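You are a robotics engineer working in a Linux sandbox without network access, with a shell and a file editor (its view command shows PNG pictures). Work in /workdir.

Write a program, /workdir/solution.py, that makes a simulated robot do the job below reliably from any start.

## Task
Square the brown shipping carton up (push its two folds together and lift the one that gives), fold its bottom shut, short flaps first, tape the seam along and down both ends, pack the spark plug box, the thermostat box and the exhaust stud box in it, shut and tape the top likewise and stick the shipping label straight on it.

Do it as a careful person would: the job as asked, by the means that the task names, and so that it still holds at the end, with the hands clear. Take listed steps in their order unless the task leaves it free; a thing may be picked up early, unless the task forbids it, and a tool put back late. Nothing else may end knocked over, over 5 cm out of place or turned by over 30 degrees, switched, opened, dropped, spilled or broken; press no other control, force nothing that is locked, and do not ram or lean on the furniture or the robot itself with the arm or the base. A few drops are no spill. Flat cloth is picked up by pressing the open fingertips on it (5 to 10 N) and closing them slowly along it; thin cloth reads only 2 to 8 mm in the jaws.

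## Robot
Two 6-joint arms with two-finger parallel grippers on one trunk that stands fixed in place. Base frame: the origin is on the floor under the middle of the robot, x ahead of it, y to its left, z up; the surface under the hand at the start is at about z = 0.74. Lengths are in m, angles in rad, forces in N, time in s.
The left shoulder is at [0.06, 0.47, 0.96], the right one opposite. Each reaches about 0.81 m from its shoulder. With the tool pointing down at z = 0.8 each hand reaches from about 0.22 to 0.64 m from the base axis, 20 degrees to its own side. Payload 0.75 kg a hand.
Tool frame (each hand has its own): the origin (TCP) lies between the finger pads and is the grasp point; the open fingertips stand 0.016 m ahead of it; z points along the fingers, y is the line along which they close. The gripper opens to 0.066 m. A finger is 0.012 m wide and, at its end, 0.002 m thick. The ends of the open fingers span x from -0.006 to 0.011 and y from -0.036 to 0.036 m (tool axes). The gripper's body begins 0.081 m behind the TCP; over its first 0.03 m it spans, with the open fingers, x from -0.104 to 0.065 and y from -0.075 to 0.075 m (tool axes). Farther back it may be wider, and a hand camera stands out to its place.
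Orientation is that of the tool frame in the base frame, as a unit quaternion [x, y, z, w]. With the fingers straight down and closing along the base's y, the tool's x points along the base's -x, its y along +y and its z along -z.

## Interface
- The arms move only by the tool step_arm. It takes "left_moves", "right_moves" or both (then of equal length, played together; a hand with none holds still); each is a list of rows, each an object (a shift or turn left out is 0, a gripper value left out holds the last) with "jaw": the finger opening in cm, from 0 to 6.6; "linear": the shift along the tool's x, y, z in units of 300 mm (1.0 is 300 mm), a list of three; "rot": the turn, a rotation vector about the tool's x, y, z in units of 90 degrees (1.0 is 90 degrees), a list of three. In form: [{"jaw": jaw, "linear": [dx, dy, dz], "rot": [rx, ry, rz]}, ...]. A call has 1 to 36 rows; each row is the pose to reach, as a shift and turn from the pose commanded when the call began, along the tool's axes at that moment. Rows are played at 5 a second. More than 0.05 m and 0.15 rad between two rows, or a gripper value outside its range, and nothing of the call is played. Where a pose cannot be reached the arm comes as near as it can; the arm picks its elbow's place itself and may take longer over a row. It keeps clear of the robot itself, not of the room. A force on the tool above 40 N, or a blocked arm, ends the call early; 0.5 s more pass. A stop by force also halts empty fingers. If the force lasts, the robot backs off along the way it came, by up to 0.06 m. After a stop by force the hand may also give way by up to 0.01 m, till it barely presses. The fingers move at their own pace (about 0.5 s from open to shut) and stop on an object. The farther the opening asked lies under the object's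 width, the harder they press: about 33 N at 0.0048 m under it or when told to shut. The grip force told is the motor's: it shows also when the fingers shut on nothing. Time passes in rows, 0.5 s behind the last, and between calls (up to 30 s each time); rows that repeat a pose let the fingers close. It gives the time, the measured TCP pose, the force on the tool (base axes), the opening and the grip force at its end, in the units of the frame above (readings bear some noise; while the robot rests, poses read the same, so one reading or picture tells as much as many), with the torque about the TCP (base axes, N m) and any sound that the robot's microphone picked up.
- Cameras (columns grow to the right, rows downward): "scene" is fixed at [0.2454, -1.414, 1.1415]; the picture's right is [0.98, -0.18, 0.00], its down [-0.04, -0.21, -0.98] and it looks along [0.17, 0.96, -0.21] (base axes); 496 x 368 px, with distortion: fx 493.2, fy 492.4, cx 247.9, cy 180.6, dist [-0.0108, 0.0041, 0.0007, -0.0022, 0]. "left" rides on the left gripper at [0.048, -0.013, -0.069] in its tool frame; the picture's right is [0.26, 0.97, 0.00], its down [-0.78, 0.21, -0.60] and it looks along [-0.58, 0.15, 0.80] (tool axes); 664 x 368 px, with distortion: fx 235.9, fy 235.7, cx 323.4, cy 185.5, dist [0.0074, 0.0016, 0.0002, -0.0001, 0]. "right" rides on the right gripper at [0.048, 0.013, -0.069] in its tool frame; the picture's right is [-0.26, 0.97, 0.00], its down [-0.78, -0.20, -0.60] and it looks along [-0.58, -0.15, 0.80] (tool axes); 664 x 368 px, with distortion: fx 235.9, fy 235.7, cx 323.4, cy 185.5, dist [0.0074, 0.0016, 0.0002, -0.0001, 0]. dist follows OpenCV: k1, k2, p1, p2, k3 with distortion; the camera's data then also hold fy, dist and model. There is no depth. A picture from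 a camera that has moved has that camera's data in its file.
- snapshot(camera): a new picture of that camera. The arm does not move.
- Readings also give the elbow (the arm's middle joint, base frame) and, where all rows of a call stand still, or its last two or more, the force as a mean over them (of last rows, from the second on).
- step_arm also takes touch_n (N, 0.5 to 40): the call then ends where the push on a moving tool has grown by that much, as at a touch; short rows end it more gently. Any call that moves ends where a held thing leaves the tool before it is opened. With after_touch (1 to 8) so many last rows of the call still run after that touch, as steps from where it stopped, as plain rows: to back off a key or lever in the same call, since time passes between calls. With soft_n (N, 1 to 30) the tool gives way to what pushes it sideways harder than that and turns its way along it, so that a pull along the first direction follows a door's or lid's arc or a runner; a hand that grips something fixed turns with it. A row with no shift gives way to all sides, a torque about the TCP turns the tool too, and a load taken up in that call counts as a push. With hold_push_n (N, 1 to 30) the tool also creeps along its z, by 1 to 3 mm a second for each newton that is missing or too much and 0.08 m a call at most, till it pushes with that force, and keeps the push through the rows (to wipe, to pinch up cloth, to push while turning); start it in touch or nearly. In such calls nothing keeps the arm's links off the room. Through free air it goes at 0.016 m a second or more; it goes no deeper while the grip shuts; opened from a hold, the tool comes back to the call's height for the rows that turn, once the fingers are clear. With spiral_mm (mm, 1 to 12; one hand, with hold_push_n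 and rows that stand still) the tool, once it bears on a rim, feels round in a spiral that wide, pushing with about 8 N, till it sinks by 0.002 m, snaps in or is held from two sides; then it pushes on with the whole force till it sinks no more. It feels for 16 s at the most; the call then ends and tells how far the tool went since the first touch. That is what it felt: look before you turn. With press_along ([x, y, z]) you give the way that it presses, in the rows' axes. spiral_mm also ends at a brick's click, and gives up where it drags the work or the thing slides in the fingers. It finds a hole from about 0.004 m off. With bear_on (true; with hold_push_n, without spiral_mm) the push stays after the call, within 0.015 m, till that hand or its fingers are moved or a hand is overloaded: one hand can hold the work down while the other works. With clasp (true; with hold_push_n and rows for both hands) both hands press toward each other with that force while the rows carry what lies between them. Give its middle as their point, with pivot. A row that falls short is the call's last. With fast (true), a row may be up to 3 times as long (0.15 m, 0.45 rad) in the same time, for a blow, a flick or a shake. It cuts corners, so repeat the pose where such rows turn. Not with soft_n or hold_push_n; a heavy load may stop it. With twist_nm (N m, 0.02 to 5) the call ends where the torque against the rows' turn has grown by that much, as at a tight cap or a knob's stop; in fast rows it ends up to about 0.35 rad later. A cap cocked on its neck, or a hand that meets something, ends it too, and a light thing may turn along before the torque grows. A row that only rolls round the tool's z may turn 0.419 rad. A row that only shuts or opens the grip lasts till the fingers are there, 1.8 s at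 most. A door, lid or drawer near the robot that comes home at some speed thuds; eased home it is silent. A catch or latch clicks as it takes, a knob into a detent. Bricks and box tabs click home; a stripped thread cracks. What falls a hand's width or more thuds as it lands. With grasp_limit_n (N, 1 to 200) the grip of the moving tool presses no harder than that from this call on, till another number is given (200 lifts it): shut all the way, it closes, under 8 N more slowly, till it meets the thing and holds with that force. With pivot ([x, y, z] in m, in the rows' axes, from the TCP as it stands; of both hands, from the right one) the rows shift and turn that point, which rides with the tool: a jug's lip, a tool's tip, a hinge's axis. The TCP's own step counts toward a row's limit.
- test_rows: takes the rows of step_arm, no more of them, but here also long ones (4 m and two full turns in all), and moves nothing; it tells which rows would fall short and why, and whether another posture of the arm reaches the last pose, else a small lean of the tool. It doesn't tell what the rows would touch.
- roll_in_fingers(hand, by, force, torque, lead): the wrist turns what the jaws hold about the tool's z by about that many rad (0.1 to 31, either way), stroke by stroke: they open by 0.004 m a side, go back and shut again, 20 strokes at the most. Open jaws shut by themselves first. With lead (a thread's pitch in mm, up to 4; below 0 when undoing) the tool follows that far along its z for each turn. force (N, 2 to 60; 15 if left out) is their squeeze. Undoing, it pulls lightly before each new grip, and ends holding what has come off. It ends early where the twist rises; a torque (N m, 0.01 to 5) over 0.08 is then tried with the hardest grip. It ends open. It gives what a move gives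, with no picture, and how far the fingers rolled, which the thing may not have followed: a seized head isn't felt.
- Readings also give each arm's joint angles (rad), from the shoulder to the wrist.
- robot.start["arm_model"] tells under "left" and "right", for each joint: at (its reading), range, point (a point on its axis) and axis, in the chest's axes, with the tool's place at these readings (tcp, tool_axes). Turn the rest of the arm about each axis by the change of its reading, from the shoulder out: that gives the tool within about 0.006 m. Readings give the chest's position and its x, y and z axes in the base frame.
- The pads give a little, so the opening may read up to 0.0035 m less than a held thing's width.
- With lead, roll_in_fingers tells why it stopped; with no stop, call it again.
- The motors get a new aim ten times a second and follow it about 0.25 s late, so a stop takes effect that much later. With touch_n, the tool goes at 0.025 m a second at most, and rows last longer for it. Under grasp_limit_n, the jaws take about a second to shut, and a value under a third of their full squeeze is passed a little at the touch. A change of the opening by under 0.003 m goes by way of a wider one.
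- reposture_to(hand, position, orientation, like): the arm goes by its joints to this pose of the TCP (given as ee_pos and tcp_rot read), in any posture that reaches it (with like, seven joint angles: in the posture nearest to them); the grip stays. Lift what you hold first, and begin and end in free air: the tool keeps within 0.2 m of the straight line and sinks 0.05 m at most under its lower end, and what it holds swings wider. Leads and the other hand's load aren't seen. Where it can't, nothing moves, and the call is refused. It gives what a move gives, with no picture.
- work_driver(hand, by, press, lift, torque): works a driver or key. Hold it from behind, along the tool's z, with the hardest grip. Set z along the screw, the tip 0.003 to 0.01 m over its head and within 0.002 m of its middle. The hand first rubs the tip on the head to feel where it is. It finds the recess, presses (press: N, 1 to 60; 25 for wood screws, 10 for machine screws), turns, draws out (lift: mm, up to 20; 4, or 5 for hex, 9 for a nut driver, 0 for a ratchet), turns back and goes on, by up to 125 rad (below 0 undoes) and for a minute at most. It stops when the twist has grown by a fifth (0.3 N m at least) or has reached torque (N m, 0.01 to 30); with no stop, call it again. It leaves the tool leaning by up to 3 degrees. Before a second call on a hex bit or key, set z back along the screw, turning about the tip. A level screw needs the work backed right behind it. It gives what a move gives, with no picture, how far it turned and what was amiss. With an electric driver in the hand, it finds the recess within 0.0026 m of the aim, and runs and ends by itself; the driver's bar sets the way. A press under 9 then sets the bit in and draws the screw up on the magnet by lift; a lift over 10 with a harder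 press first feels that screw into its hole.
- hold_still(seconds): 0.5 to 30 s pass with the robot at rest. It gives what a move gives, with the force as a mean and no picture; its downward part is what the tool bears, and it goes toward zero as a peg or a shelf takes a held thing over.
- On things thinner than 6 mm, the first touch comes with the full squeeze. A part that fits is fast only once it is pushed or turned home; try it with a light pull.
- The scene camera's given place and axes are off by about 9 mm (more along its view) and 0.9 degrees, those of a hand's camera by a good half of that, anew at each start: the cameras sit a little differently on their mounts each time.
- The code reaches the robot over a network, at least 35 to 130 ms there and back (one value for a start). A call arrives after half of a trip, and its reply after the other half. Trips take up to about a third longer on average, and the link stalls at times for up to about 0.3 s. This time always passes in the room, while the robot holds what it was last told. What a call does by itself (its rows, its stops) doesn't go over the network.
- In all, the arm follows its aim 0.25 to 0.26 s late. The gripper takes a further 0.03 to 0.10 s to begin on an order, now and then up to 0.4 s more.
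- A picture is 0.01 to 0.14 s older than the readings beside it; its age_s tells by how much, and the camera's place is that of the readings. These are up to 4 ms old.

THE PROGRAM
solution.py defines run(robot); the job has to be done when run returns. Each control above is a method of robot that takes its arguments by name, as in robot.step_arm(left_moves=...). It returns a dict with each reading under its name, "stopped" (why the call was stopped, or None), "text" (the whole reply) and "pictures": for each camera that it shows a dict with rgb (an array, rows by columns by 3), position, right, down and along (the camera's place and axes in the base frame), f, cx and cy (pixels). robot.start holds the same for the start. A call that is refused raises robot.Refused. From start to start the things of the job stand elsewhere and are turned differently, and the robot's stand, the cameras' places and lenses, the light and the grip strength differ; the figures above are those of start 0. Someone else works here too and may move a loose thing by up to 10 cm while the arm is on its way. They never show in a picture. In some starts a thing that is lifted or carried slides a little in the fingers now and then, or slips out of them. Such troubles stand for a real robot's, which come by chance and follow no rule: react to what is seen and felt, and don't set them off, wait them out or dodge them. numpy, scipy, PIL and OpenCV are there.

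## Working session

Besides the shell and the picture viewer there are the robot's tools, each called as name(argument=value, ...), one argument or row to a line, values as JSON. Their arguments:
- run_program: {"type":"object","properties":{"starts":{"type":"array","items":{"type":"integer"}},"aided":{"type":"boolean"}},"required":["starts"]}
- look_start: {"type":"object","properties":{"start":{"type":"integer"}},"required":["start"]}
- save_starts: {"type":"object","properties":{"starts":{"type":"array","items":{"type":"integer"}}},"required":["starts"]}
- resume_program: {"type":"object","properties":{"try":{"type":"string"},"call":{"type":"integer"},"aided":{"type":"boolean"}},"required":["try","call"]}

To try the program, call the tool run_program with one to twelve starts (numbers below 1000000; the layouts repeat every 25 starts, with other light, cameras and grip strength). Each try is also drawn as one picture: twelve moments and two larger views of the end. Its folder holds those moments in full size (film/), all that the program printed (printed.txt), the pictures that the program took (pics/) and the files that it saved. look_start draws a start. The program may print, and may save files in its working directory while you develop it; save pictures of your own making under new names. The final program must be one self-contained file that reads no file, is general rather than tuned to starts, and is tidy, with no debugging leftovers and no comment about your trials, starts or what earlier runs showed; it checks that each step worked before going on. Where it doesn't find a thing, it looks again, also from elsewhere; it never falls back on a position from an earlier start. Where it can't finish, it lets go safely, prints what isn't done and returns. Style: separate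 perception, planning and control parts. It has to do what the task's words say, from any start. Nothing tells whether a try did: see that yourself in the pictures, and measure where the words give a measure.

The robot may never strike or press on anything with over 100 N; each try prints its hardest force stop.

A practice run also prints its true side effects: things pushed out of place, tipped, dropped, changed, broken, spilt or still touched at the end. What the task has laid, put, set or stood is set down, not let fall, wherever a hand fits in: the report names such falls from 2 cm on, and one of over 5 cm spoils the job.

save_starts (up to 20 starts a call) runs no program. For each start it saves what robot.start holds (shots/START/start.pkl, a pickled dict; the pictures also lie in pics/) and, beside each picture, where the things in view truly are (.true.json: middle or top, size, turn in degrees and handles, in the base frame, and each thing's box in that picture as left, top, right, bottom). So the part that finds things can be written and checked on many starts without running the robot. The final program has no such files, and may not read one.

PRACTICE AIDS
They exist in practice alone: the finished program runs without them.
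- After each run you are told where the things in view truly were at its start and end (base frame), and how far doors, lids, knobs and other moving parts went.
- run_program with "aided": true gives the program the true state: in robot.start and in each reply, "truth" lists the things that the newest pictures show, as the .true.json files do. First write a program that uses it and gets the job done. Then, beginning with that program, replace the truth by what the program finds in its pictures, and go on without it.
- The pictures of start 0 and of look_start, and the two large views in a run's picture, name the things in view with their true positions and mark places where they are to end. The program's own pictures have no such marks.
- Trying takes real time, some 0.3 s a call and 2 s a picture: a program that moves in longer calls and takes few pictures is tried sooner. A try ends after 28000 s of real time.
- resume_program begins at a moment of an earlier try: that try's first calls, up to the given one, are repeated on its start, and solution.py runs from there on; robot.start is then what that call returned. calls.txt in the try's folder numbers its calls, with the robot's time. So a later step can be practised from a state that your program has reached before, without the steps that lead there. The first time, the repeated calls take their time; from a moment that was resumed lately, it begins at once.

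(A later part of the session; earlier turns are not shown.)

```bash
cd /workdir; cat src/p_job.py
```

```text
# =============================================================================
# The job
# =============================================================================

STAYS_OPEN = 50 * DEG
CREASING_TIME = 6.0
# A picture that shows something quite unexpected can also make a fit break down.
TROUBLES = (Failure, ArithmeticError, LookupError, ValueError, cv2.error)


class Job:
    """The steps of the job. Each looks before it acts and checks its result, so that it can be tried again."""

    def __init__(self, robot):
        self.world = World()
        self.pilot = Pilot(robot, self.world)
        self.lookout = Lookout(self.pilot, self.world)
        self.left, self.right = self.arms = self.pilot.arms
        self.squaring_station = self.folding_station = self.taping_station = None
        self.grasp = self.gun_home = self.labelling = None
        self.manoeuvres = []
        self.squeeze = 0.022
        self.jammed = False

    def steps(self):
        closing = [("fold the short flaps", self.fold_short_flaps), ("fold the long flaps", self.fold_long_flaps),
                   ("tape the seam", self.tape_seam)]
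        return [("look over the table", self.lay_out), ("square the carton up", self.square_up),
                ("stand the carton up", self.stand_up), *((f"{what} of the bottom", step) for what, step in closing),
                ("turn the carton over", self.turn_over), ("spread the top flaps", self.splay),
                *((f"pack the {name}", partial(self.pack, name)) for name in PACKING),
                *((f"{what} of the top", step) for what, step in closing), ("stick the label on", self.stick_label)]

    def insist(self, step, tries=5):
        for left in reversed(range(tries)):
            try:
                self.put_back()
                return step()
            except TROUBLES as trouble:
                note("TROUBLE", repr(trouble)[:90], where())
                self.withdraw()
                if not left:
                    raise

    def withdraw(self):
        """Draw the hands away from whatever they were doing."""
        self.pilot.halt()
        self.lookout.in_doubt = True
        for arm in self.arms:
            with suppress(Failure):
                self.pilot.retreat([arm], 0.04, 0.03)

    def put_back(self):
        """Return a box or the tape gun that a failed try has left in a hand or out of its place."""
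        if self.world.carried and self.grasp.arm.held_width:
            self.set_down(self.grasp.arm, self.grasp.pose, HOVER, JAW_OPEN)
        self.world.carried = None
        if self.gun_home:
            self.return_gun()

    def leave(self):
        """Set down what the hands still hold and take them clear."""
        for chore in (self.put_back, self.put_back, partial(self.pilot.begin, {})):
            try:
                chore()
            except TROUBLES:
                self.withdraw()

    # ---- making room

    def lay_out(self):
        self.lookout.survey()
        world, arms = self.world, self.arms
        self.taping_station, taping = plan_taping_station(arms, world.table, world.furniture)
        self.folding_station, folding = plan_folding_station(arms, world.table, world.fixtures, self.taping_station)
        self.squaring_station, squaring = plan_squaring_station(arms, world.table, world.fixtures, self.folding_station)
        self.manoeuvres = taping + folding + squaring
        probe("survey")

    def clear_table(self, manoeuvres):
        """Put aside the boxes that are in the way of these manoeuvres."""
        for _ in range(8):
            plan = plan_clearing(self.arms, self.world, manoeuvres, self.folding_station)
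            if not plan:
                return
            name, grasp, place = plan
            grasp = grasp.adapted(self.lookout.goods(name))
            if grasp:
                self.take(name, grasp)
                self.set_down(grasp.arm, place.pose @ grasp.hold, HOVER, JAW_OPEN)
                self.world.goods[name] = place
                probe(name)
        raise Failure("the boxes do not stay out of the way")

    def take(self, name, grasp):
        pilot, arm = self.pilot, grasp.arm
        pilot.begin({arm: [grasp.pose + HOVER * EZ, grasp.pose]}, jaws={arm: JAW_OPEN}, within=0.003)
        seen = find_goods(name, [pilot.look(arm)], self.world.table)
        probe(name, seen)
        if seen and not grasp.adapted(seen):
            self.world.goods[name] = seen
            raise Failure(f"the {name} has been moved")
        pilot.travel({arm: grasp.pose}, SLOW, within=0.002)
        pilot.seize(arm, name, grasp.box.size[0], 0.007, JAW_OPEN)
        self.grasp, self.world.carried = grasp, name
        arm.load = Block(grasp.hold.inverse(), grasp.box.size + 0.01).spheres
        pilot.move({arm: grasp.pose + HOVER * EZ})

    def set_down(self, arm, pose, height, jaw):
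        """Lower a box from this height until it rests on something, and let it go."""
        pilot = self.pilot
        pilot.go({arm: [pose + height * EZ, pose]}, within=0.003)
        pilot.travel({arm: pose + 0.045 * EZ}, BRISK, within=0.002)
        for above in (0.022, 0):
            pilot.move({arm: pose + above * EZ}, SLOW)
            if arm.lag[2] < -0.01:
                pilot.move({arm: arm.aim - (arm.lag[2] + 0.003) * EZ}, SLOW)
                break
        pilot.grip(arm, jaw)
        self.world.carried = None
        pilot.move({arm: [arm.aim @ Pose(-0.025 * EZ), pose + height * EZ]})

    # ---- erecting the carton

    def place_flat_carton(self):
        """Slide the flat carton to where both hands can work on it; gives its pose."""
        world, pilot, flat = self.world, self.pilot, self.lookout.calibration.carton
        for _ in range(7):
            self.clear_table(self.manoeuvres + list(slidings(self.arms, world, flat, self.squaring_station)))
            flat = self.lookout.flat_carton(flat)
            shift, turn = flat.gap(self.squaring_station)
            if shift < 0.02 and turn < 5 * DEG:
                return flat
            plan = plan_sliding(self.arms, world, flat, self.squaring_station)
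            pilot.begin(plan.ways, jaws=plan.jaws)
            self.lookout.confirm_carton(next(iter(plan.ways)))
            if isinstance(plan, Shifting):
                self.bear(plan, 0.008, [(1, SLOW)], rises=(0.002, 0.004))
                pilot.retreat(self.arms, 0.0, 0.05)
            else:
                arm, way = plan.arm, plan.ways[plan.arm]
                rise = (pilot.touch_table({arm: way[1]})[0] + 0.003) * EZ
                pilot.queue({arm: way[1] + rise}, SLOW)
                pilot.queue({arm: plan.push(0) + rise}, SLOW)
                pilot.move({arm: lambda share: plan.push(share) + rise}, SLOW)
                pilot.move({arm: [plan.push(1, 0.015) + rise, way[-1]]})
            flat = plan.goal
        raise Failure("the flat carton does not slide into place")

    def square_up(self):
        carton = self.lookout.known_carton() if self.lookout.foreseen else self.world.carton
        if carton.skew < STAYS_OPEN:
            carton = self.open_carton(self.place_flat_carton() if carton.skew < 10 * DEG else flat_under(carton))
        if carton.skew < STAYS_OPEN:
            raise Failure("the carton has not stayed open")

    def open_carton(self, flat):
        """Push the folds together, lift the one that gives and bend the carton past square; gives the carton."""
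        pilot, (left, right) = self.pilot, self.arms
        plan = Squaring(self.arms, flat)
        pilot.begin(plan.ways, jaws=plan.jaws)
        self.lookout.confirm_carton(left)
        self.lookout.foreseen = [opened_up := Squaring.result(flat)]
        left_height, right_height = pilot.touch_table({left: plan.stop(0.011, 0), right: plan.push(0.014, 0)})
        pilot.queue({left: plan.stop(0.001, left_height)}, CREEP)
        pilot.move({left: plan.stop(0.001, left_height - 0.002)}, CREEP)
        pilot.travel({right: plan.push(0.008, right_height + 0.008)}, CREEP, within=0.001)
        pilot.move({right: plan.push(-0.011, right_height + 0.009)}, CREEP)
        met = flat.local(right.pose(plan.LIFTING_TIP))[0] - FLAT_HALF
        probe("state", "met", round(met, 4), round(left_height, 4), round(right_height, 4))
        felt = Squaring(self.arms, flat @ Pose((met, 0, right_height)))
        self.squeeze += 0.003
        pilot.move({right: felt.push(-self.squeeze, 0.019)}, CREEP / 2)
        probe("state", "squeezed")
        for start, end in pairwise(vec(6, 20, 45, 75, 94) * DEG):
            pilot.move({left: plan.stop(0.001, left_height + 0.002 * min(1.5, end) - 0.001, end),
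                        right: span(partial(felt.lift, squeeze=self.squeeze), start, end)}, SLOW)
            probe("state", "lift")
        pilot.queue({right: span(lambda lean: felt.lift(94 * DEG, lean=lean), 0, 31 * DEG)}, SLOW)
        pilot.move({right: felt.bend(0)}, CREEP)
        pilot.queue({left: plan.ways[left][-1]})
        for stage in range(5):
            pilot.move({right: span(felt.bend, stage, stage + 1)}, SLOW)
            probe("state", "bend")
        pilot.retreat([right], 0.0, 0.06)
        return self.lookout.carton(opened_up)

    def stand_up(self):
        pilot, carton = self.pilot, self.lookout.known_carton()
        if carton.upright:
            return
        plan = plan_standing(self.arms, self.world.things, carton, self.folding_station)
        arm, way = plan.arm, plan.ways[plan.arm]
        pilot.begin(plan.ways, jaws=plan.jaws)
        self.lookout.confirm_carton(arm)
        pilot.travel({arm: way[1]}, SLOW, within=0.002)
        pilot.queue({arm: plan.hold(0)}, SLOW, jaws={arm: 0.012})
        pilot.seize(arm, "flap", BOARD, 0.0025, plan.jaws[arm])
        probe("state", "pinched", arm.name, arm.opening)
        self.lookout.foreseen = plan.cartons[-1:]
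        try:
            pilot.move({arm: plan.hold})
            pilot.move({arm: plan.hold(1) - (plan.LIFT + 0.001) * EZ}, CREEP)
            probe("state", "stood")
        finally:
            pilot.grip(arm, 0.04)
        pilot.move({arm: way[-1]})
        if not self.lookout.carton(plan.cartons[-1]).upright:
            raise Failure("the carton does not stand")

    # ---- moving it between the hands

    def bear(self, plan, squeeze, legs, rises=()):
        """Clasp the carton, take it through the plan's stages, each leg at its speed, and let go.
        Fingertips that start on the table first rise off it, where they would jam."""
        gap, start = self.pilot.clasp(plan, squeeze), 0
        rises = {arm: (rise - min(0, arm.lag[2])) * EZ for arm, rise in zip(self.arms, rises)}

        def pose(arm, stage):
            return plan.clasp(arm, stage, gap) + rises.get(arm, 0)
        probe("state", "clasped", round(gap, 4))
        self.pilot.queue({arm: pose(arm, 0) for arm in rises}, CREEP)
        for end, speed in legs:
            self.pilot.move({arm: span(partial(pose, arm), start, end) for arm in self.arms}, speed)
            probe("state", "borne")
            start = end
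        self.pilot.move({arm: plan.ways[arm][-1] + rises.get(arm, 0) for arm in self.arms}, SLOW)

    def bring_to(self, station, within=0.02, work=None):
        """Carry the upright carton to a station, unless it is there or the work can be done where it is; gives the carton."""
        for _ in range(3):
            carton = self.lookout.known_carton()
            shift, turn = station_of(carton).gap(station)
            if max(shift, 0.2 * turn) < within or work and work(self.arms, carton).merit(self.world.things) > 0.3:
                return carton
            plan = plan_carrying(self.arms, self.world.things, carton, station)
            self.pilot.begin(plan.ways, jaws=plan.jaws)
            self.lookout.confirm_carton(self.left)
            self.bear(plan, 0.01, [(1, SLOW)])
            self.lookout.carton(plan.cartons[-1].resting())
        raise Failure("the carton does not follow the hands")

    def turn_over(self):
        if self.lookout.known_carton().flaps[1].min() > SHUT_FLAP:
            return
        plan = plan_turning(self.arms, self.world.things, self.bring_to(self.taping_station, 0.03), self.folding_station)
        self.pilot.begin(plan.ways, jaws=plan.jaws)
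        self.lookout.confirm_carton(self.left)
        self.lookout.foreseen = [turned := plan.cartons[-1].turned_over().resting()]
        self.bear(plan, 0.016, [(1, SLOW), (5, BRISK), (6, CREEP)])
        if self.lookout.carton(turned).flaps[1].min() < SHUT_FLAP:
            raise Failure("the carton has not turned over")

    # ---- flaps

    def swing_flaps(self, plan, start, end, rounds=0):
        paths = {arm: span(partial(plan.push, arm), start, end) for arm in self.arms}
        self.pilot.press(paths, rounds) if rounds else self.pilot.move(paths, SLOW)
        probe("state", "swing", round(end / DEG))

    def reach_flaps(self, plan):
        self.pilot.begin(plan.ways, jaws=plan.jaws)
        self.lookout.confirm_carton(self.left)
        self.pilot.travel({arm: way[1] for arm, way in plan.ways.items()}, BRISK, within=0.002)
        self.pilot.queue({arm: plan.push(arm, plan.start) for arm in self.arms}, SLOW)

    def fold_short_flaps(self):
        carton = self.bring_to(self.folding_station, 0.03, ShortFolding)
        plan = ShortFolding(self.arms, carton)
        self.reach_flaps(plan)
        self.swing_flaps(plan, 0, np.pi / 2, 2)
        self.swing_flaps(plan, np.pi / 2, plan.OVERBEND, 2)
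        self.pilot.pause(CREASING_TIME)
        self.swing_flaps(plan, plan.OVERBEND, 70 * DEG)
        self.pilot.retreat(self.arms, 0.06, 0.0)
        squared = Carton(carton.pose, np.pi / 2, carton.flaps)
        if self.lookout.carton(squared.folded(np.pi / 2, carton.flaps[0, 0])).flaps[0, 1::2].min() < 45 * DEG:
            raise Failure("a short flap has sprung open")

    def fold_long_flaps(self):
        """They jam on a short flap that has sprung up a little; the next try then folds the short ones again."""
        if self.jammed and self.lookout.known_carton().flaps[0, ::2].max() < 20 * DEG:
            self.fold_short_flaps()
        carton = self.bring_to(self.folding_station, 0.03)
        plan = LongFolding(self.arms, carton)
        self.reach_flaps(plan)
        self.swing_flaps(plan, plan.start, 0)
        self.jammed = True
        self.swing_flaps(plan, 0, 100 * DEG)
        self.jammed = False
        self.pilot.pause(CREASING_TIME)
        self.swing_flaps(plan, 100 * DEG, 40 * DEG)
        self.pilot.retreat(self.arms, 0.0, 0.04)
        if self.lookout.carton(carton.folded(np.pi / 2, 48 * DEG)).flaps[0].min() < 30 * DEG:
            raise Failure("a long flap has sprung open")

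    def splay(self):
        carton = self.bring_to(self.folding_station)
        plan = Splaying(self.arms, carton)
        self.reach_flaps(plan)
        self.swing_flaps(plan, 0, plan.OVERBEND, 1)
        self.swing_flaps(plan, plan.OVERBEND, -30 * DEG)
        self.pilot.retreat(self.arms, 0.0, 0.05)
        if self.lookout.carton(carton.folded(0, plan.REST)).flaps[0, ::2].max() > -35 * DEG:
            raise Failure("a long flap has not stayed out")

    # ---- packing

    def pack(self, name):
        world, lookout = self.world, self.lookout
        if not (lookout.in_doubt and lookout.packed(name)):
            self.put_in(name, self.bring_to(self.folding_station, 0.035))
            if not lookout.packed(name):
                raise Failure(f"the {name} is not in the carton")
        probe(name, None, "packed")
        del world.goods[name]

    def put_in(self, name, carton):
        box = self.lookout.goods(name)
        plan = plan_packing(self.arms[:1], box, name, carton, self.world.obstacles(box))
        if not plan:
            self.clear_table(self.manoeuvres)
            raise Failure(f"the {name} could not be packed from where it was")
        grasp, pose = plan
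        self.take(name, grasp)
        self.pilot.go({grasp.arm: [pose + 0.16 * EZ, pose]})
        self.lookout.confirm_carton(grasp.arm)
        self.set_down(grasp.arm, pose, 0.16, box.size[0] + 0.008)

    # ---- taping

    def tape_seam(self):
        if self.lookout.in_doubt and self.lookout.taped():
            return
        plan = Taping(self.arms, self.bring_to(self.taping_station, 0.015))
        self.take_gun(self.lookout.gun(), plan.postures[self.right][1])
        self.pilot.go({self.right: plan.ways[self.right]}, BRISK, within=0.002)
        plan = Taping(self.arms, self.world.carton, self.lookout.gun_in_hand(plan))
        self.hold_flaps(plan)
        self.cut_tape(self.lay_tape(self.anchor_tape(plan)))
        self.return_gun()
        if not self.lookout.taped():
            raise Failure("the tape does not cover the seam and both ends")

    def take_gun(self, gun, bend=None):
        pilot, arm, pose = self.pilot, self.right, gun @ Taping.GRIP
        pilot.go({arm: [pose @ Pose(-0.06 * EZ), pose]}, jaws={arm: 0.044}, bend=bend)
        if not gun_lies_at(pilot.look(arm), gun):
            raise Failure("the tape gun has been moved")
        self.gun_home = self.gun_home or gun
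        pilot.travel({arm: pose}, SLOW, within=0.001)
        pilot.seize(arm, "tape gun's handle", 0.022, 0.004, 0.044)
        arm.load, self.world.gun = GUN.at(Taping.GRIP.inverse()), None
        pilot.move({arm: pose + 0.06 * EZ}, SLOW)

    def return_gun(self):
        for _ in range(3):
            if self.right.held_width:
                self.set_gun_down()
            gun = self.lookout.gun()
            shift, turn = (gun @ Taping.GRIP).gap(self.gun_home @ Taping.GRIP)
            if shift < 0.022 and turn < 12 * DEG:
                self.gun_home = None
                return
            self.take_gun(gun)
        raise Failure("the tape gun is not back in its place")

    def set_gun_down(self):
        pilot, arm, pose = self.pilot, self.right, self.gun_home @ Taping.GRIP
        pilot.begin({arm: [pose + 0.07 * EZ, pose]}, BRISK, bend=arm.bend)
        pilot.move({arm: pose + 0.04 * EZ}, SLOW)
        with suppress(Blocked):
            pilot.move({arm: pose + 0.001 * EZ}, CREEP / 2, touch_n=15)
        probe("state", "gun down", (arm.pose.p - pose.p).round(3))
        pilot.grip(arm, 0.044)
        self.world.gun = self.gun_home
        pilot.move({arm: arm.aim @ Pose(-0.05 * EZ)}, SLOW)

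    def hold_flaps(self, plan):
        pilot, arm = self.pilot, self.left
        pilot.go({arm: plan.ways[arm]}, within=0.002)
        self.lookout.confirm_carton(arm)
        pilot.move({arm: plan.hold_flaps(0)}, SLOW)
        pilot.grip(arm, 0.04)
        pilot.move({arm: plan.hold_flaps(plan.FIRMLY)}, CREEP)
        probe("state", "holding")
        self.world.carton = self.world.carton.folded(np.pi / 2, np.pi / 2)

    def anchor_tape(self, plan):
        """Roll the tape's end onto the carton; once it sticks, the tape is heard to rip off its roll.
        Gives the plan as corrected by where the roller has met the carton."""
        pilot = self.pilot
        for _ in range(3):
            pilot.travel({self.right: plan.roller(*plan.START)}, SLOW, within=0.002)
            pilot.heard = ""
            x, _ = self.roll(plan, [plan.PRESSED])
            plan = self.follow_carton(plan, x - plan.ON_THE_WALL)
            self.roll(plan, [plan.UP])
            probe("state", "heard", pilot.heard)
            if "rip" in pilot.heard:
                return plan
            pilot.queue({self.right: [plan.roller(*plan.OFF_THE_WALL), plan.roller(*plan.READY)]}, SLOW)
        raise Failure("the tape's end does not stick")

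    def lay_tape(self, plan):
        """Roll the tape along the seam and down the far end; gives the plan as corrected on the way."""
        _, height = self.roll(plan, plan.ONTO_THE_TOP)
        plan.grip -= np.clip(height - plan.ON_THE_TOP, -8, 8) / 1000 * EX
        self.roll(plan, plan.ALONG[:1])
        self.steady_carton(plan)
        self.roll(plan, plan.ALONG[1:])
        x, z, lean = plan.OVER_THE_EDGE[-1]
        for _ in range(3):
            _, height = self.roll(plan, plan.OVER_THE_EDGE)
            if height < z:
                break
            plan = self.follow_carton(plan, -12)
        while height > 3 - plan.TAIL and z > -plan.TAIL:
            z -= min(12, height + plan.TAIL)
            _, height = self.roll(plan, [(x, z, lean)])
        return plan

    def steady_carton(self, plan):
        """Take the left hand out of the gun's way and press it on the carton's edge."""
        pilot, arm = self.pilot, self.left
        pilot.move({arm: plan.hold_flaps(0.02) @ Pose(-0.03 * EZ)})
        pilot.go(plan.steadying.ways, jaws=plan.steadying.jaws, within=0.002)
        pilot.queue({arm: plan.steady(0)}, SLOW)
        with suppress(Blocked):
            pilot.move({arm: plan.steady(plan.FIRMLY)}, CREEP)
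        probe("state", "steady")

    def cut_tape(self, plan):
        """Lean the gun back onto its blade until the tape is heard to snap, and take both hands off the carton."""
        pilot = self.pilot
        for stations in (plan.CUT, plan.CUT_HARDER) * 2:
            self.roll(plan, stations)
            if pilot.heard.rfind("snap") > pilot.heard.rfind("rip"):
                break
        self.roll(plan, plan.AWAY[:1])
        pilot.move({self.right: plan.roller(*plan.AWAY[1])})
        pilot.move({self.left: plan.steady(0.03)})

    def follow_carton(self, plan, shift):
        """The plan for a carton that stands farther along its length by so many mm."""
        self.world.carton = carton = self.world.carton.moved(self.world.carton.pose @ Pose(shift / 1000 * EX))
        return Taping(self.arms, carton, plan.grip)

    def roll(self, plan, stations, speed=CREEP):
        """Take the roller through stations, steering it back onto the seam; gives where it has got to, in mm.
        It carries on after a stop, since the tape ties the gun to the carton until it is cut."""
        arm, across = self.right, plan.top.R[:, 1]
        for station in stations:
            aside = 0.8 * np.clip(arm.lag @ across, -0.012, 0.012)
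            with suppress(Blocked):
                self.pilot.move({arm: plan.within_reach(arm, *station) + aside * across}, speed)
            if not arm.held_width:
                raise Failure("the tape gun has slipped out of the fingers")
            probe("roller", plan, station)
        return 1000 * plan.top.local((arm.pose @ plan.grip.inverse()).p)[::2]

    # ---- the label

    def stick_label(self):
        plan = self.labelling or self.peel_label()
        if plan.holder.loaded:
            self.aim_label(plan)
            self.lay_label(plan)
        else:
            self.pilot.begin({plan.presser: plan.ways[plan.presser]}, jaws={plan.presser: plan.jaws[plan.presser]})
            self.dab(plan, plan.WHILE_HELD)
        self.dab(plan, plan.WHEN_FREE)
        self.pilot.move({plan.presser: [plan.press(plan.WHEN_FREE[-1], 0.02), plan.ways[plan.presser][0]]})
        if abs(self.lookout.label_on_carton(plan).yaw) > 8 * DEG:
            print("The label is on, but not straight.")

    def peel_label(self):
        """Draw the label off the feeder; gives the plan for sticking it on."""
        self.lookout.known_carton()
        pilot, carton = self.pilot, self.bring_to(plan_labelling_station(self.arms, self.world))
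        label = self.lookout.label_on_feeder()
        if not label:
            raise Failure("there is no label on the feeder")
        peeling, plan = plan_labelling(self.arms, carton, label)
        arm, way = peeling.arm, peeling.ways[peeling.arm]
        pilot.begin(peeling.ways, jaws=peeling.jaws, within=0.002)
        pilot.travel({arm: way[1]}, SLOW, within=0.001)
        pilot.grip(arm, 0.0)
        self.labelling, arm.load = plan, Block(plan.hold.inverse() @ Pose(-0.02 * EZ), LABEL.size + 0.04 * EZ).spheres
        pilot.move({arm: way[2:]}, CREEP)
        return plan

    def aim_label(self, plan):
        """Bring the label over its spot, and see how it sits in the fingers."""
        self.pilot.go(plan.ways, BRISK, jaws=plan.jaws, within=0.002)
        hold = self.lookout.label_in_hand(plan)
        if not hold:
            if self.lookout.label_on_feeder():
                self.labelling = None
                self.pilot.grip(plan.holder, JAW_OPEN)
                raise Failure("the label has stayed on the feeder")
            self.pilot.go(plan.ways, BRISK, jaws=plan.jaws, within=0.002)
        self.lookout.confirm_carton(plan.presser)
        plan.hold = hold or plan.hold

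    def lay_label(self, plan):
        """Lay the label down and press its free end on; then the holder slips out from under the other."""
        pilot, holder = self.pilot, plan.holder
        pilot.travel({holder: plan.lay(-0.02, 0.065)}, SLOW, within=0.002)
        pilot.move({holder: [plan.lay(-0.022, 0.045), plan.lay(-0.031, 0.025), plan.lay(-0.035, 0.008)]}, CREEP)
        probe("state", "laid")
        pilot.travel({plan.presser: plan.press(plan.WHILE_HELD[0], 0.015)}, within=0.002)
        self.dab(plan, plan.WHILE_HELD)
        holder.let_go()
        pilot.move({holder: plan.lay(-0.035, 0.012)}, CREEP, jaws={holder: 0.008})
        pilot.queue({holder: plan.lay(-0.07, 0.016)}, CREEP)
        pilot.move({holder: plan.lay(-0.13, 0.04)})

    def dab(self, plan, places):
        """Press the fingertips on the label at each place; a stroke would drag the light carton along."""
        arm = plan.presser
        for x in places:
            self.pilot.queue({arm: [plan.press(plan.spot.local(arm.aim(FINGERTIP))[0], 0.008), plan.press(x, 0.008)]}, SLOW)
            self.pilot.move({arm: plan.press(x, -0.007)}, CREEP)
        probe("state", "dabbed")
```

```bash
cd /workdir; cat src/k_moves.py | sed -n 1,319p
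```

```text
# =============================================================================
# Planning: manoeuvres
# =============================================================================

SHUT = 0.002
SPRUNG_BACK = 72 * DEG


def between(x, xs, *columns):
    """Each column's value at x."""
    return [np.interp(x, xs, column) for column in columns]


class Manoeuvre:
    """The plan of one step. ways holds each working arm's key poses and jaws its opening; cartons lists the
    shapes that the carton takes meanwhile."""
    cartons = ()

    def __init__(self, ways, jaws):
        self.ways, self.jaws = ways, jaws

    @cached_property
    def postures(self):
        """For each arm, its ease and the wrist's bend."""
        return {arm: arm.chain.best_bend(way) for arm, way in self.ways.items()}

    @cached_property
    def volume(self):
        """The room that hands and carton take."""
        hands = [hand_spheres(self.jaws[arm]).at(pose).rows for arm, way in self.ways.items() for pose in way]
        rows = np.vstack(hands + [panel.spheres.rows for carton in self.cartons for panel in carton.panels()])
        return Spheres(rows)

    def merit(self, fixtures, at_least=-1.0):
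        """1 or more if it is within easy reach and well clear of the fixtures; below 0 it is cramped."""
        ease = min(ease for ease, _ in self.postures.values()) / (10 * DEG)
        return ease if ease <= at_least else min(ease, (self.volume.gaps(fixtures).min() - 0.008) / 0.015)


class Shove:
    """A push on an edge of the flat carton, along an azimuth of its frame. Off the middle it also turns the carton."""
    GYRATION = 0.11

    def __init__(self, azimuth, aside, distance):
        self.azimuth, self.distance = azimuth, distance
        along, across, half = direction(azimuth), direction(azimuth + np.pi / 2), vec(FLAT_HALF, LONG_CREASE + FLAP, 0)
        offset = aside * (abs(across @ half) - 0.047) + 1e-6
        self.point = offset * across - along * half
        self.pivot, self.lever = -self.GYRATION ** 2 / offset * across, offset + self.GYRATION ** 2 / offset
        self.result = self.motion(1)

    def motion(self, share):
        return Pose(self.pivot, rot_z(-share * self.distance / self.lever)) @ Pose(-self.pivot)


class Sliding(Manoeuvre):
    """Two fingertips that brush the table give the flat carton a Shove."""

    def __init__(self, arm, flat, shove, dip, roll):
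        self.arm, self.flat, self.shove, self.R = arm, flat, shove, pointing(shove.azimuth, dip, roll)
        self.goal = flat @ shove.result
        self.ways = {arm: [self.push(0, 0.018) + 0.07 * EZ, self.push(0, 0.018), self.push(1), self.push(1, 0.02) + 0.05 * EZ]}
        self.jaws = {arm: JAW_OPEN}

    def push(self, share, gap=0.005):
        point = self.shove.point - gap * direction(self.shove.azimuth) - 0.001 * EZ
        return self.flat @ self.shove.motion(share) @ tips_at(point, self.R)


class Shifting(Manoeuvre):
    """Both hands press lightly on the flat carton's folds and slide it between them."""
    last = 1

    def __init__(self, arms, flat, goal, dips):
        self.flat, self.goal, self.dips = flat, goal, dict(zip(arms, vec(*dips) * DEG))
        self.ways = {arm: [self.clasp(arm, 0, 0.015) + 0.07 * EZ, self.clasp(arm, 0, 0.012), self.clasp(arm, 0.5),
                           self.clasp(arm, 1), self.clasp(arm, 1, 0.02)] for arm in arms}
        self.jaws = dict.fromkeys(arms, JAW_OPEN)

    def clasp(self, arm, stage, gap=0.0):
        R = pointing(np.pi * (arm.name == "right"), self.dips[arm])
        return self.flat.toward(self.goal, stage) @ tips_at(vec(-arm.chain.side * (FLAT_HALF + 0.005 + gap), 0, -0.001), R)


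class Squaring(Manoeuvre):
    """The left fingers stop the flat carton's low fold. One right finger pushes the raised fold against them and
    lifts it; then the other bears on the top and bends the carton past square, so that it stays open."""
    SPAN = 0.055
    LIFTING_TIP, BEARING_TIP, STOPPING_TIP = vec(0.004, -SPAN / 2, 0.016), vec(0.004, SPAN / 2 + 0.001, 0.016), vec(-0.001, 0, 0.016)

    def __init__(self, arms, flat):
        self.flat = flat
        left, right = arms
        self.ways = {left: [self.stop(0.012, 0.06), self.stop(0.012, 0.004), self.stop(0.002, 0.006, 94 * DEG)],
                     right: [self.push(0.014, 0.07), self.push(0, 0.008), *(self.lift(a * DEG) for a in (20, 45, 75, 94)),
                             *(self.bend(stage) for stage in range(6))]}
        self.ways[left].append(self.ways[left][-1] @ Pose(-0.1 * EZ))
        self.jaws = {left: 0.06, right: self.SPAN}
        self.cartons = [lying_carton(flat, angle * DEG) for angle in (2, 90, 130)]

    @staticmethod
    def result(flat):
        return lying_carton(flat @ Pose(0.025 * EX), SPRUNG_BACK)

    def stop(self, gap, height, opened=0.0):
        R = pointing(0, np.interp(opened / DEG, (6, 45, 100), (67, 47, 41)) * DEG)
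        return self.flat @ Pose(vec(-FLAT_HALF - gap, 0, height) - R @ self.STOPPING_TIP, R)

    def right_hand(self, point, dip, tip):
        R = pointing(np.pi, dip, np.pi / 2)
        return self.flat @ Pose(point - R @ tip, R)

    def push(self, gap, height):
        return self.right_hand(vec(FLAT_HALF + gap, 0, height), 69 * DEG, self.LIFTING_TIP)

    @staticmethod
    def fold(opened):
        return vec(FLAT_HALF - WIDTH + WIDTH * np.cos(opened), 0, BOARD + WIDTH * np.sin(opened))

    def lift(self, opened, squeeze=0.025, lean=0.0):
        x, z, dip = between(opened / DEG, (6, 30, 60, 90), (-squeeze, -0.008, -0.003, 0),
                            (-0.001, -0.003, -0.006, -0.006), (69, 63, 55, 55))
        return self.right_hand(self.fold(opened) + (x, 0, z), dip * DEG + lean, self.LIFTING_TIP)

    def bend(self, stage):
        opened, shift, press, dip = between(stage, range(6), (94, 110, 130, 110, 90, 70), (0, 0, 0.02, 0.02, 0.02, 0.02),
                                            (0.015, 0.015, 0.008, 0.004, 0.002, 0), (92, 100, 100, 100, 92, 92))
        return self.right_hand(self.fold(opened * DEG) + (shift - self.SPAN, 0, BOARD - press), dip * DEG, self.BEARING_TIP)


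class Standing(Manoeuvre):
    """A hand pinches the lying carton's upper flap, at a slant to its edge, and stands the carton on end."""
    LIFT = 0.018

    def __init__(self, arm, carton, station, slant, camera_up):
        self.arm, self.carton, self.goal = arm, carton, station
        side = arm.chain.side
        R = axes((-side * np.sin(slant), 0, -np.cos(slant)), x=side * (-1 if camera_up else 1) * EX)
        self.pinch = tips_at(vec(0.02 * side, -BOARD / 2, FLAP - 0.03), R)
        astride = tips_at(carton.flap(2)(self.pinch(FINGERTIP)) - 0.005 * EZ, self.hold(0).R)
        self.ways = {arm: [astride @ Pose(-0.06 * EZ) - 0.02 * EZ, astride, *(self.hold(share) for share in np.linspace(0, 1, 6)),
                           self.hold(1) @ Pose(-0.06 * EZ)]}
        self.jaws = {arm: 0.055}
        self.cartons = [self.carton_at(share, sag).resting() for share in np.linspace(0.2, 1, 5) for sag in (0.15, 0)]

    def carton_at(self, share, sag=0.0):
        """The carton at a share of its way; as it hangs from the flap, its turn may stay behind by the share sag."""
        start = self.carton.pose
        pose = Pose(start.toward(self.goal, share).p, start.toward(self.goal, share - sag).R)
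        return self.carton.moved(pose).resting(self.LIFT * min(1, 2 * share))

    def hold(self, share):
        return self.carton_at(share).flap(2, 0, -26 * DEG * max(0, 1 - 3 * share)) @ self.pinch


class ShortFolding(Manoeuvre):
    """Each hand pushes the short flap on its side far enough in that it stays; this also squares the carton."""
    start, OVERBEND = 0, 158 * DEG

    def __init__(self, arms, carton):
        self.carton = carton
        self.ways = {arm: [self.push(arm, 0, 0.035) + 0.04 * EZ, self.push(arm, 0, 0.012), self.push(arm, np.pi / 2),
                           self.push(arm, self.OVERBEND)] for arm in arms}
        self.jaws, self.cartons = dict.fromkeys(arms, SHUT), [carton]

    def push(self, arm, angle, gap=0.0):
        squared = (np.pi / 2 - self.carton.skew) * np.clip(angle / (70 * DEG), 0, 1)
        carton = Carton(self.carton.pose @ Pose(R=rot_z(-squared / 4)), self.carton.skew + squared)
        out, dip = between(angle / DEG, (0, 45, 90, 130, 150), (0.055, 0.055, 0.04, 0.036, 0.034), (45, 57, 70, 85, 85))
        k = end_wall(arm)
        R = pointing(heading(carton.wall(k).R[:, 1]), dip * DEG, -arm.chain.side * np.pi / 2)
        return tips_at(carton.flap(k, 0, angle)((0, -BOARD - 0.002 - gap, out)), R)


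def end_wall(arm):
    return 3 if arm.name == "left" else 1


def long_wall(arm):
    return 2 if arm.name == "left" else 0


class LongFolding(Manoeuvre):
    """The left hand folds the far long flap down and the right hand the near one."""

    def __init__(self, arms, carton):
        self.carton = carton
        self.start = min(-1 * DEG, carton.flaps[0, ::2].min())
        self.ways = {arm: [self.push(arm, self.start, 0.016) + 0.06 * EZ, self.push(arm, self.start, 0.016), self.push(arm, 0),
                           self.push(arm, 100 * DEG)] for arm in arms}
        self.jaws, self.cartons = dict(zip(arms, (SHUT, JAW_OPEN))), [carton]

    def push(self, arm, angle, gap=0.0):
        """Where the flap leans outward, the fingertips keep below its edge and the fingers' sides push."""
        yaw, turn = self.carton.pose.yaw, np.interp(angle / DEG, (0, 70), (22, 10)) * DEG
        R = pointing(yaw - turn, 40 * DEG, -np.pi / 2) if arm.name == "left" else pointing(yaw + np.pi / 2, 60 * DEG)
        edge = self.carton.flap(long_wall(arm), 0, angle) @ Pose(FLAP * EZ, rot_x(min(0, angle)))
        return tips_at(edge((0, -BOARD - 0.005 - gap, -0.02 + 0.004 * min(0, angle))), R)


class Splaying(Manoeuvre):
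    """Both hands bend the long flaps outward, to make room for the hand that packs."""
    start, OVERBEND, REST = 0, -100 * DEG, -52 * DEG

    def __init__(self, arms, carton):
        self.carton = carton
        self.ways = {arm: [self.push(arm, 0, 0.025) + 0.05 * EZ, self.push(arm, 0, 0.025), self.push(arm, self.OVERBEND)]
                     for arm in arms}
        self.jaws, self.cartons = dict.fromkeys(arms, SHUT), [carton.folded(0, self.OVERBEND)]

    def push(self, arm, angle, gap=0.0):
        R = pointing(self.carton.pose.yaw + np.pi * (arm.name == "right"), 55 * DEG)
        return tips_at(self.carton.flap(long_wall(arm), 0, angle)((0, 0.002 + gap, 0.06)), R)


class Clasping(Manoeuvre):
    """Both hands press their open fingertips on the carton's ends and take it through some poses."""

    def __init__(self, arms, carton, poses, tilts, rolls, height):
        self.carton, self.poses, self.tilts, self.height = carton, poses, vec(*tilts) * DEG, height
        self.rolls, self.last = dict(zip(arms, vec(*rolls) * DEG)), len(poses) - 1
        self.ways = {arm: [self.clasp(arm, 0, 0.05) + 0.04 * EZ, *(self.clasp(arm, stage) for stage in range(len(poses))),
                           self.clasp(arm, self.last, 0.03)] for arm in arms}
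        self.jaws, self.cartons = dict.fromkeys(arms, 0.06), [carton.moved(pose) for pose in poses]

    def clasp(self, arm, stage, gap=0.0):
        k = min(int(stage), self.last - 1)
        wall = self.carton.moved(self.poses[k].toward(self.poses[k + 1], stage - k)).wall(end_wall(arm))
        tilt = np.interp(stage, range(len(self.tilts)), self.tilts)
        R = wall.R @ axes(EY, x=-EZ) @ rot_z(self.rolls[arm]) @ rot_y(tilt)
        return tips_at(wall((0, -BOARD - gap - 0.004 * abs(np.sin(tilt)), self.height)), R)


def carrying(arms, carton, station, tilt=30, rolls=(-20, 20)):
    goal = Pose((*station.p[:2], carton.pose.p[2] + 0.003), station.R)
    return Clasping(arms, carton, [carton.pose, goal], (tilt, tilt), rolls, -0.005)


def turning_over(arms, carton, station, roll=-40):
    aloft = on_table(min(station.p[0], 0.38), -0.06, -np.pi / 2, 0.2)
    poses = [carton.pose, *(aloft @ Pose(R=rot_x(-angle * DEG)) for angle in (0, 60, 120, 180)),
             *(station @ Pose(height * EZ, rot_x(np.pi)) for height in (0.09, 0.052))]
    return Clasping(arms, carton, poses, (30, 25, 8, -8, -25, -35, -35), (roll, 20), -0.015)


class Taping(Manoeuvre):
    """The right hand rolls the gun up the carton's right end, along the seam and down the left end, and leans it
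    back onto its blade. The left hand holds the flaps down ahead of the roller, then steadies the carton's edge.
    The roller's stations give its place along the carton and above its top, in mm, and the gun's lean in degrees."""
    GRIP = tips_at(vec(-0.172, 0.035, -0.023), pointing(0, 57 * DEG))
    READY, START = (155, -35, 22), (133, -60, 16)
    PRESSED, UP, ON_THE_WALL, OFF_THE_WALL = (101, -54, 12), (101, -3, 16), 122, (150, -3, 22)
    ONTO_THE_TOP, ON_THE_TOP = [(109, 14, 18), (102, 21, 18), (88, 16, 18), (83, -2, 17)], 8
    ALONG = [(10, -4, 15), (-45, -4, 13), (-100, -4, 13)]
    OVER_THE_EDGE = [(-106, -2, 32), (-118, -2, 50), (-133, 0, 53), (-122, -10, 59), (-106, -16, 64)]
    TAIL, SAG = 50, 5
    FIRMLY = -0.042
    CUT = [(-106, -46, 58), (-106, -50, 50), (-106, -53, 42)]
    CUT_HARDER = [(-104, -58, 35)]
    AWAY = [(-160, -50, 42), (-160, 40, 28)]

    def __init__(self, arms, carton, grip=GRIP):
        self.top, self.grip = carton.top, grip
        left, right = arms
        stations = [self.READY, self.START, *self.ONTO_THE_TOP[::2], *self.ALONG[::2], (-90, -6, 45), (-140, -10, 60), *self.AWAY]
        self.ways = {left: [self.hold_flaps(0.075), self.hold_flaps(0)], right: [self.roller(*s) for s in stations]}
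        self.jaws, self.cartons = {left: JAW_OPEN, right: 0.022}, [carton]
        self.steadying = Manoeuvre({left: [self.steady(0.02), self.steady(0)]}, {left: SHUT})

    def within_reach(self, arm, x, z, lean):
        """The pose for a station, or short of it if that would stretch the arm."""
        poses = [self.roller(x + short, z, lean) for short in range(0, 60, 3)]
        return next((pose for pose in poses if not arm.chain.stretched_by(pose)), poses[0])

    def roller(self, x, z, lean):
        return self.top @ Pose(vec(x, self.SAG, z) / 1000, axes(-EY, x=-EZ) @ rot_z(lean * DEG)) @ self.grip

    def hold_flaps(self, height):
        R = pointing(0, 42 * DEG)
        return self.top @ Pose(vec(-0.06, 0, height) - R @ vec(0.011, 0, 0.016), R)

    def steady(self, height):
        return self.top @ tips_at(vec(-0.07, 0.062, height), pointing(-40 * DEG, 30 * DEG, np.pi))


class Peeling(Manoeuvre):
    """A hand pinches the label's free end from above and below and draws it off the feeder."""
    PINCH = Pose(-0.035 * EX)

    def __init__(self, arm, label, askew, roll):
        self.arm, self.askew, self.roll = arm, askew, roll
        pinch = tips_at(self.PINCH.p, pointing(askew, 14 * DEG, roll))
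        way = [pinch - 0.045 * direction(askew, 10 * DEG)] + [pinch + vec(x, 0, z) for x, z in (
            (0, 0), (-0.01, 0.003), (-0.04, 0.01), (-0.085, 0.02), (-0.105, 0.05))]
        self.ways, self.jaws = {arm: [label @ pose for pose in way]}, {arm: 0.03}


class Labelling(Manoeuvre):
    """The holder lays the label on a top flap, free end first, and keeps its own body beyond the carton's end.
    The presser presses the label on, from that end. hold is the holder's pose in the label's frame."""
    DROOP = Peeling.PINCH @ Pose(R=rot_y(10 * DEG)) @ Peeling.PINCH.inverse()
    WHILE_HELD, WHEN_FREE = np.linspace(0.04, 0.004, 4), np.linspace(-0.008, -0.044, 4)

    def __init__(self, peeling, presser, carton, flap, turn, dip, roll):
        self.holder, self.presser, self.pressing = peeling.arm, presser, pointing(np.pi, dip, roll)
        self.hold = tips_at(Peeling.PINCH.p, pointing(peeling.askew, 0, peeling.roll))
        self.pitch = 21 * DEG / np.cos(peeling.askew)
        self.spot = carton.top @ Pose(0.038 * flap * EY, rot_z(turn)) @ Pose(-0.055 * abs(peeling.askew) * EX)
        self.ways = {self.holder: [self.lay(-0.02, 0.085), self.lay(-0.035, 0.008), self.lay(-0.13, 0.04)],
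                     presser: [self.press(0.11, 0.08), self.press(0.04, 0), self.press(-0.044, 0)]}
        self.jaws = {self.holder: 0.0, presser: 0.04}

    def lay(self, x, height):
        return self.spot @ Pose((x, 0, height), rot_y(self.pitch)) @ Peeling.PINCH.inverse() @ self.hold

    def press(self, x, height):
        return self.spot @ tips_at(vec(x, 0, height + 0.003), self.pressing)
```

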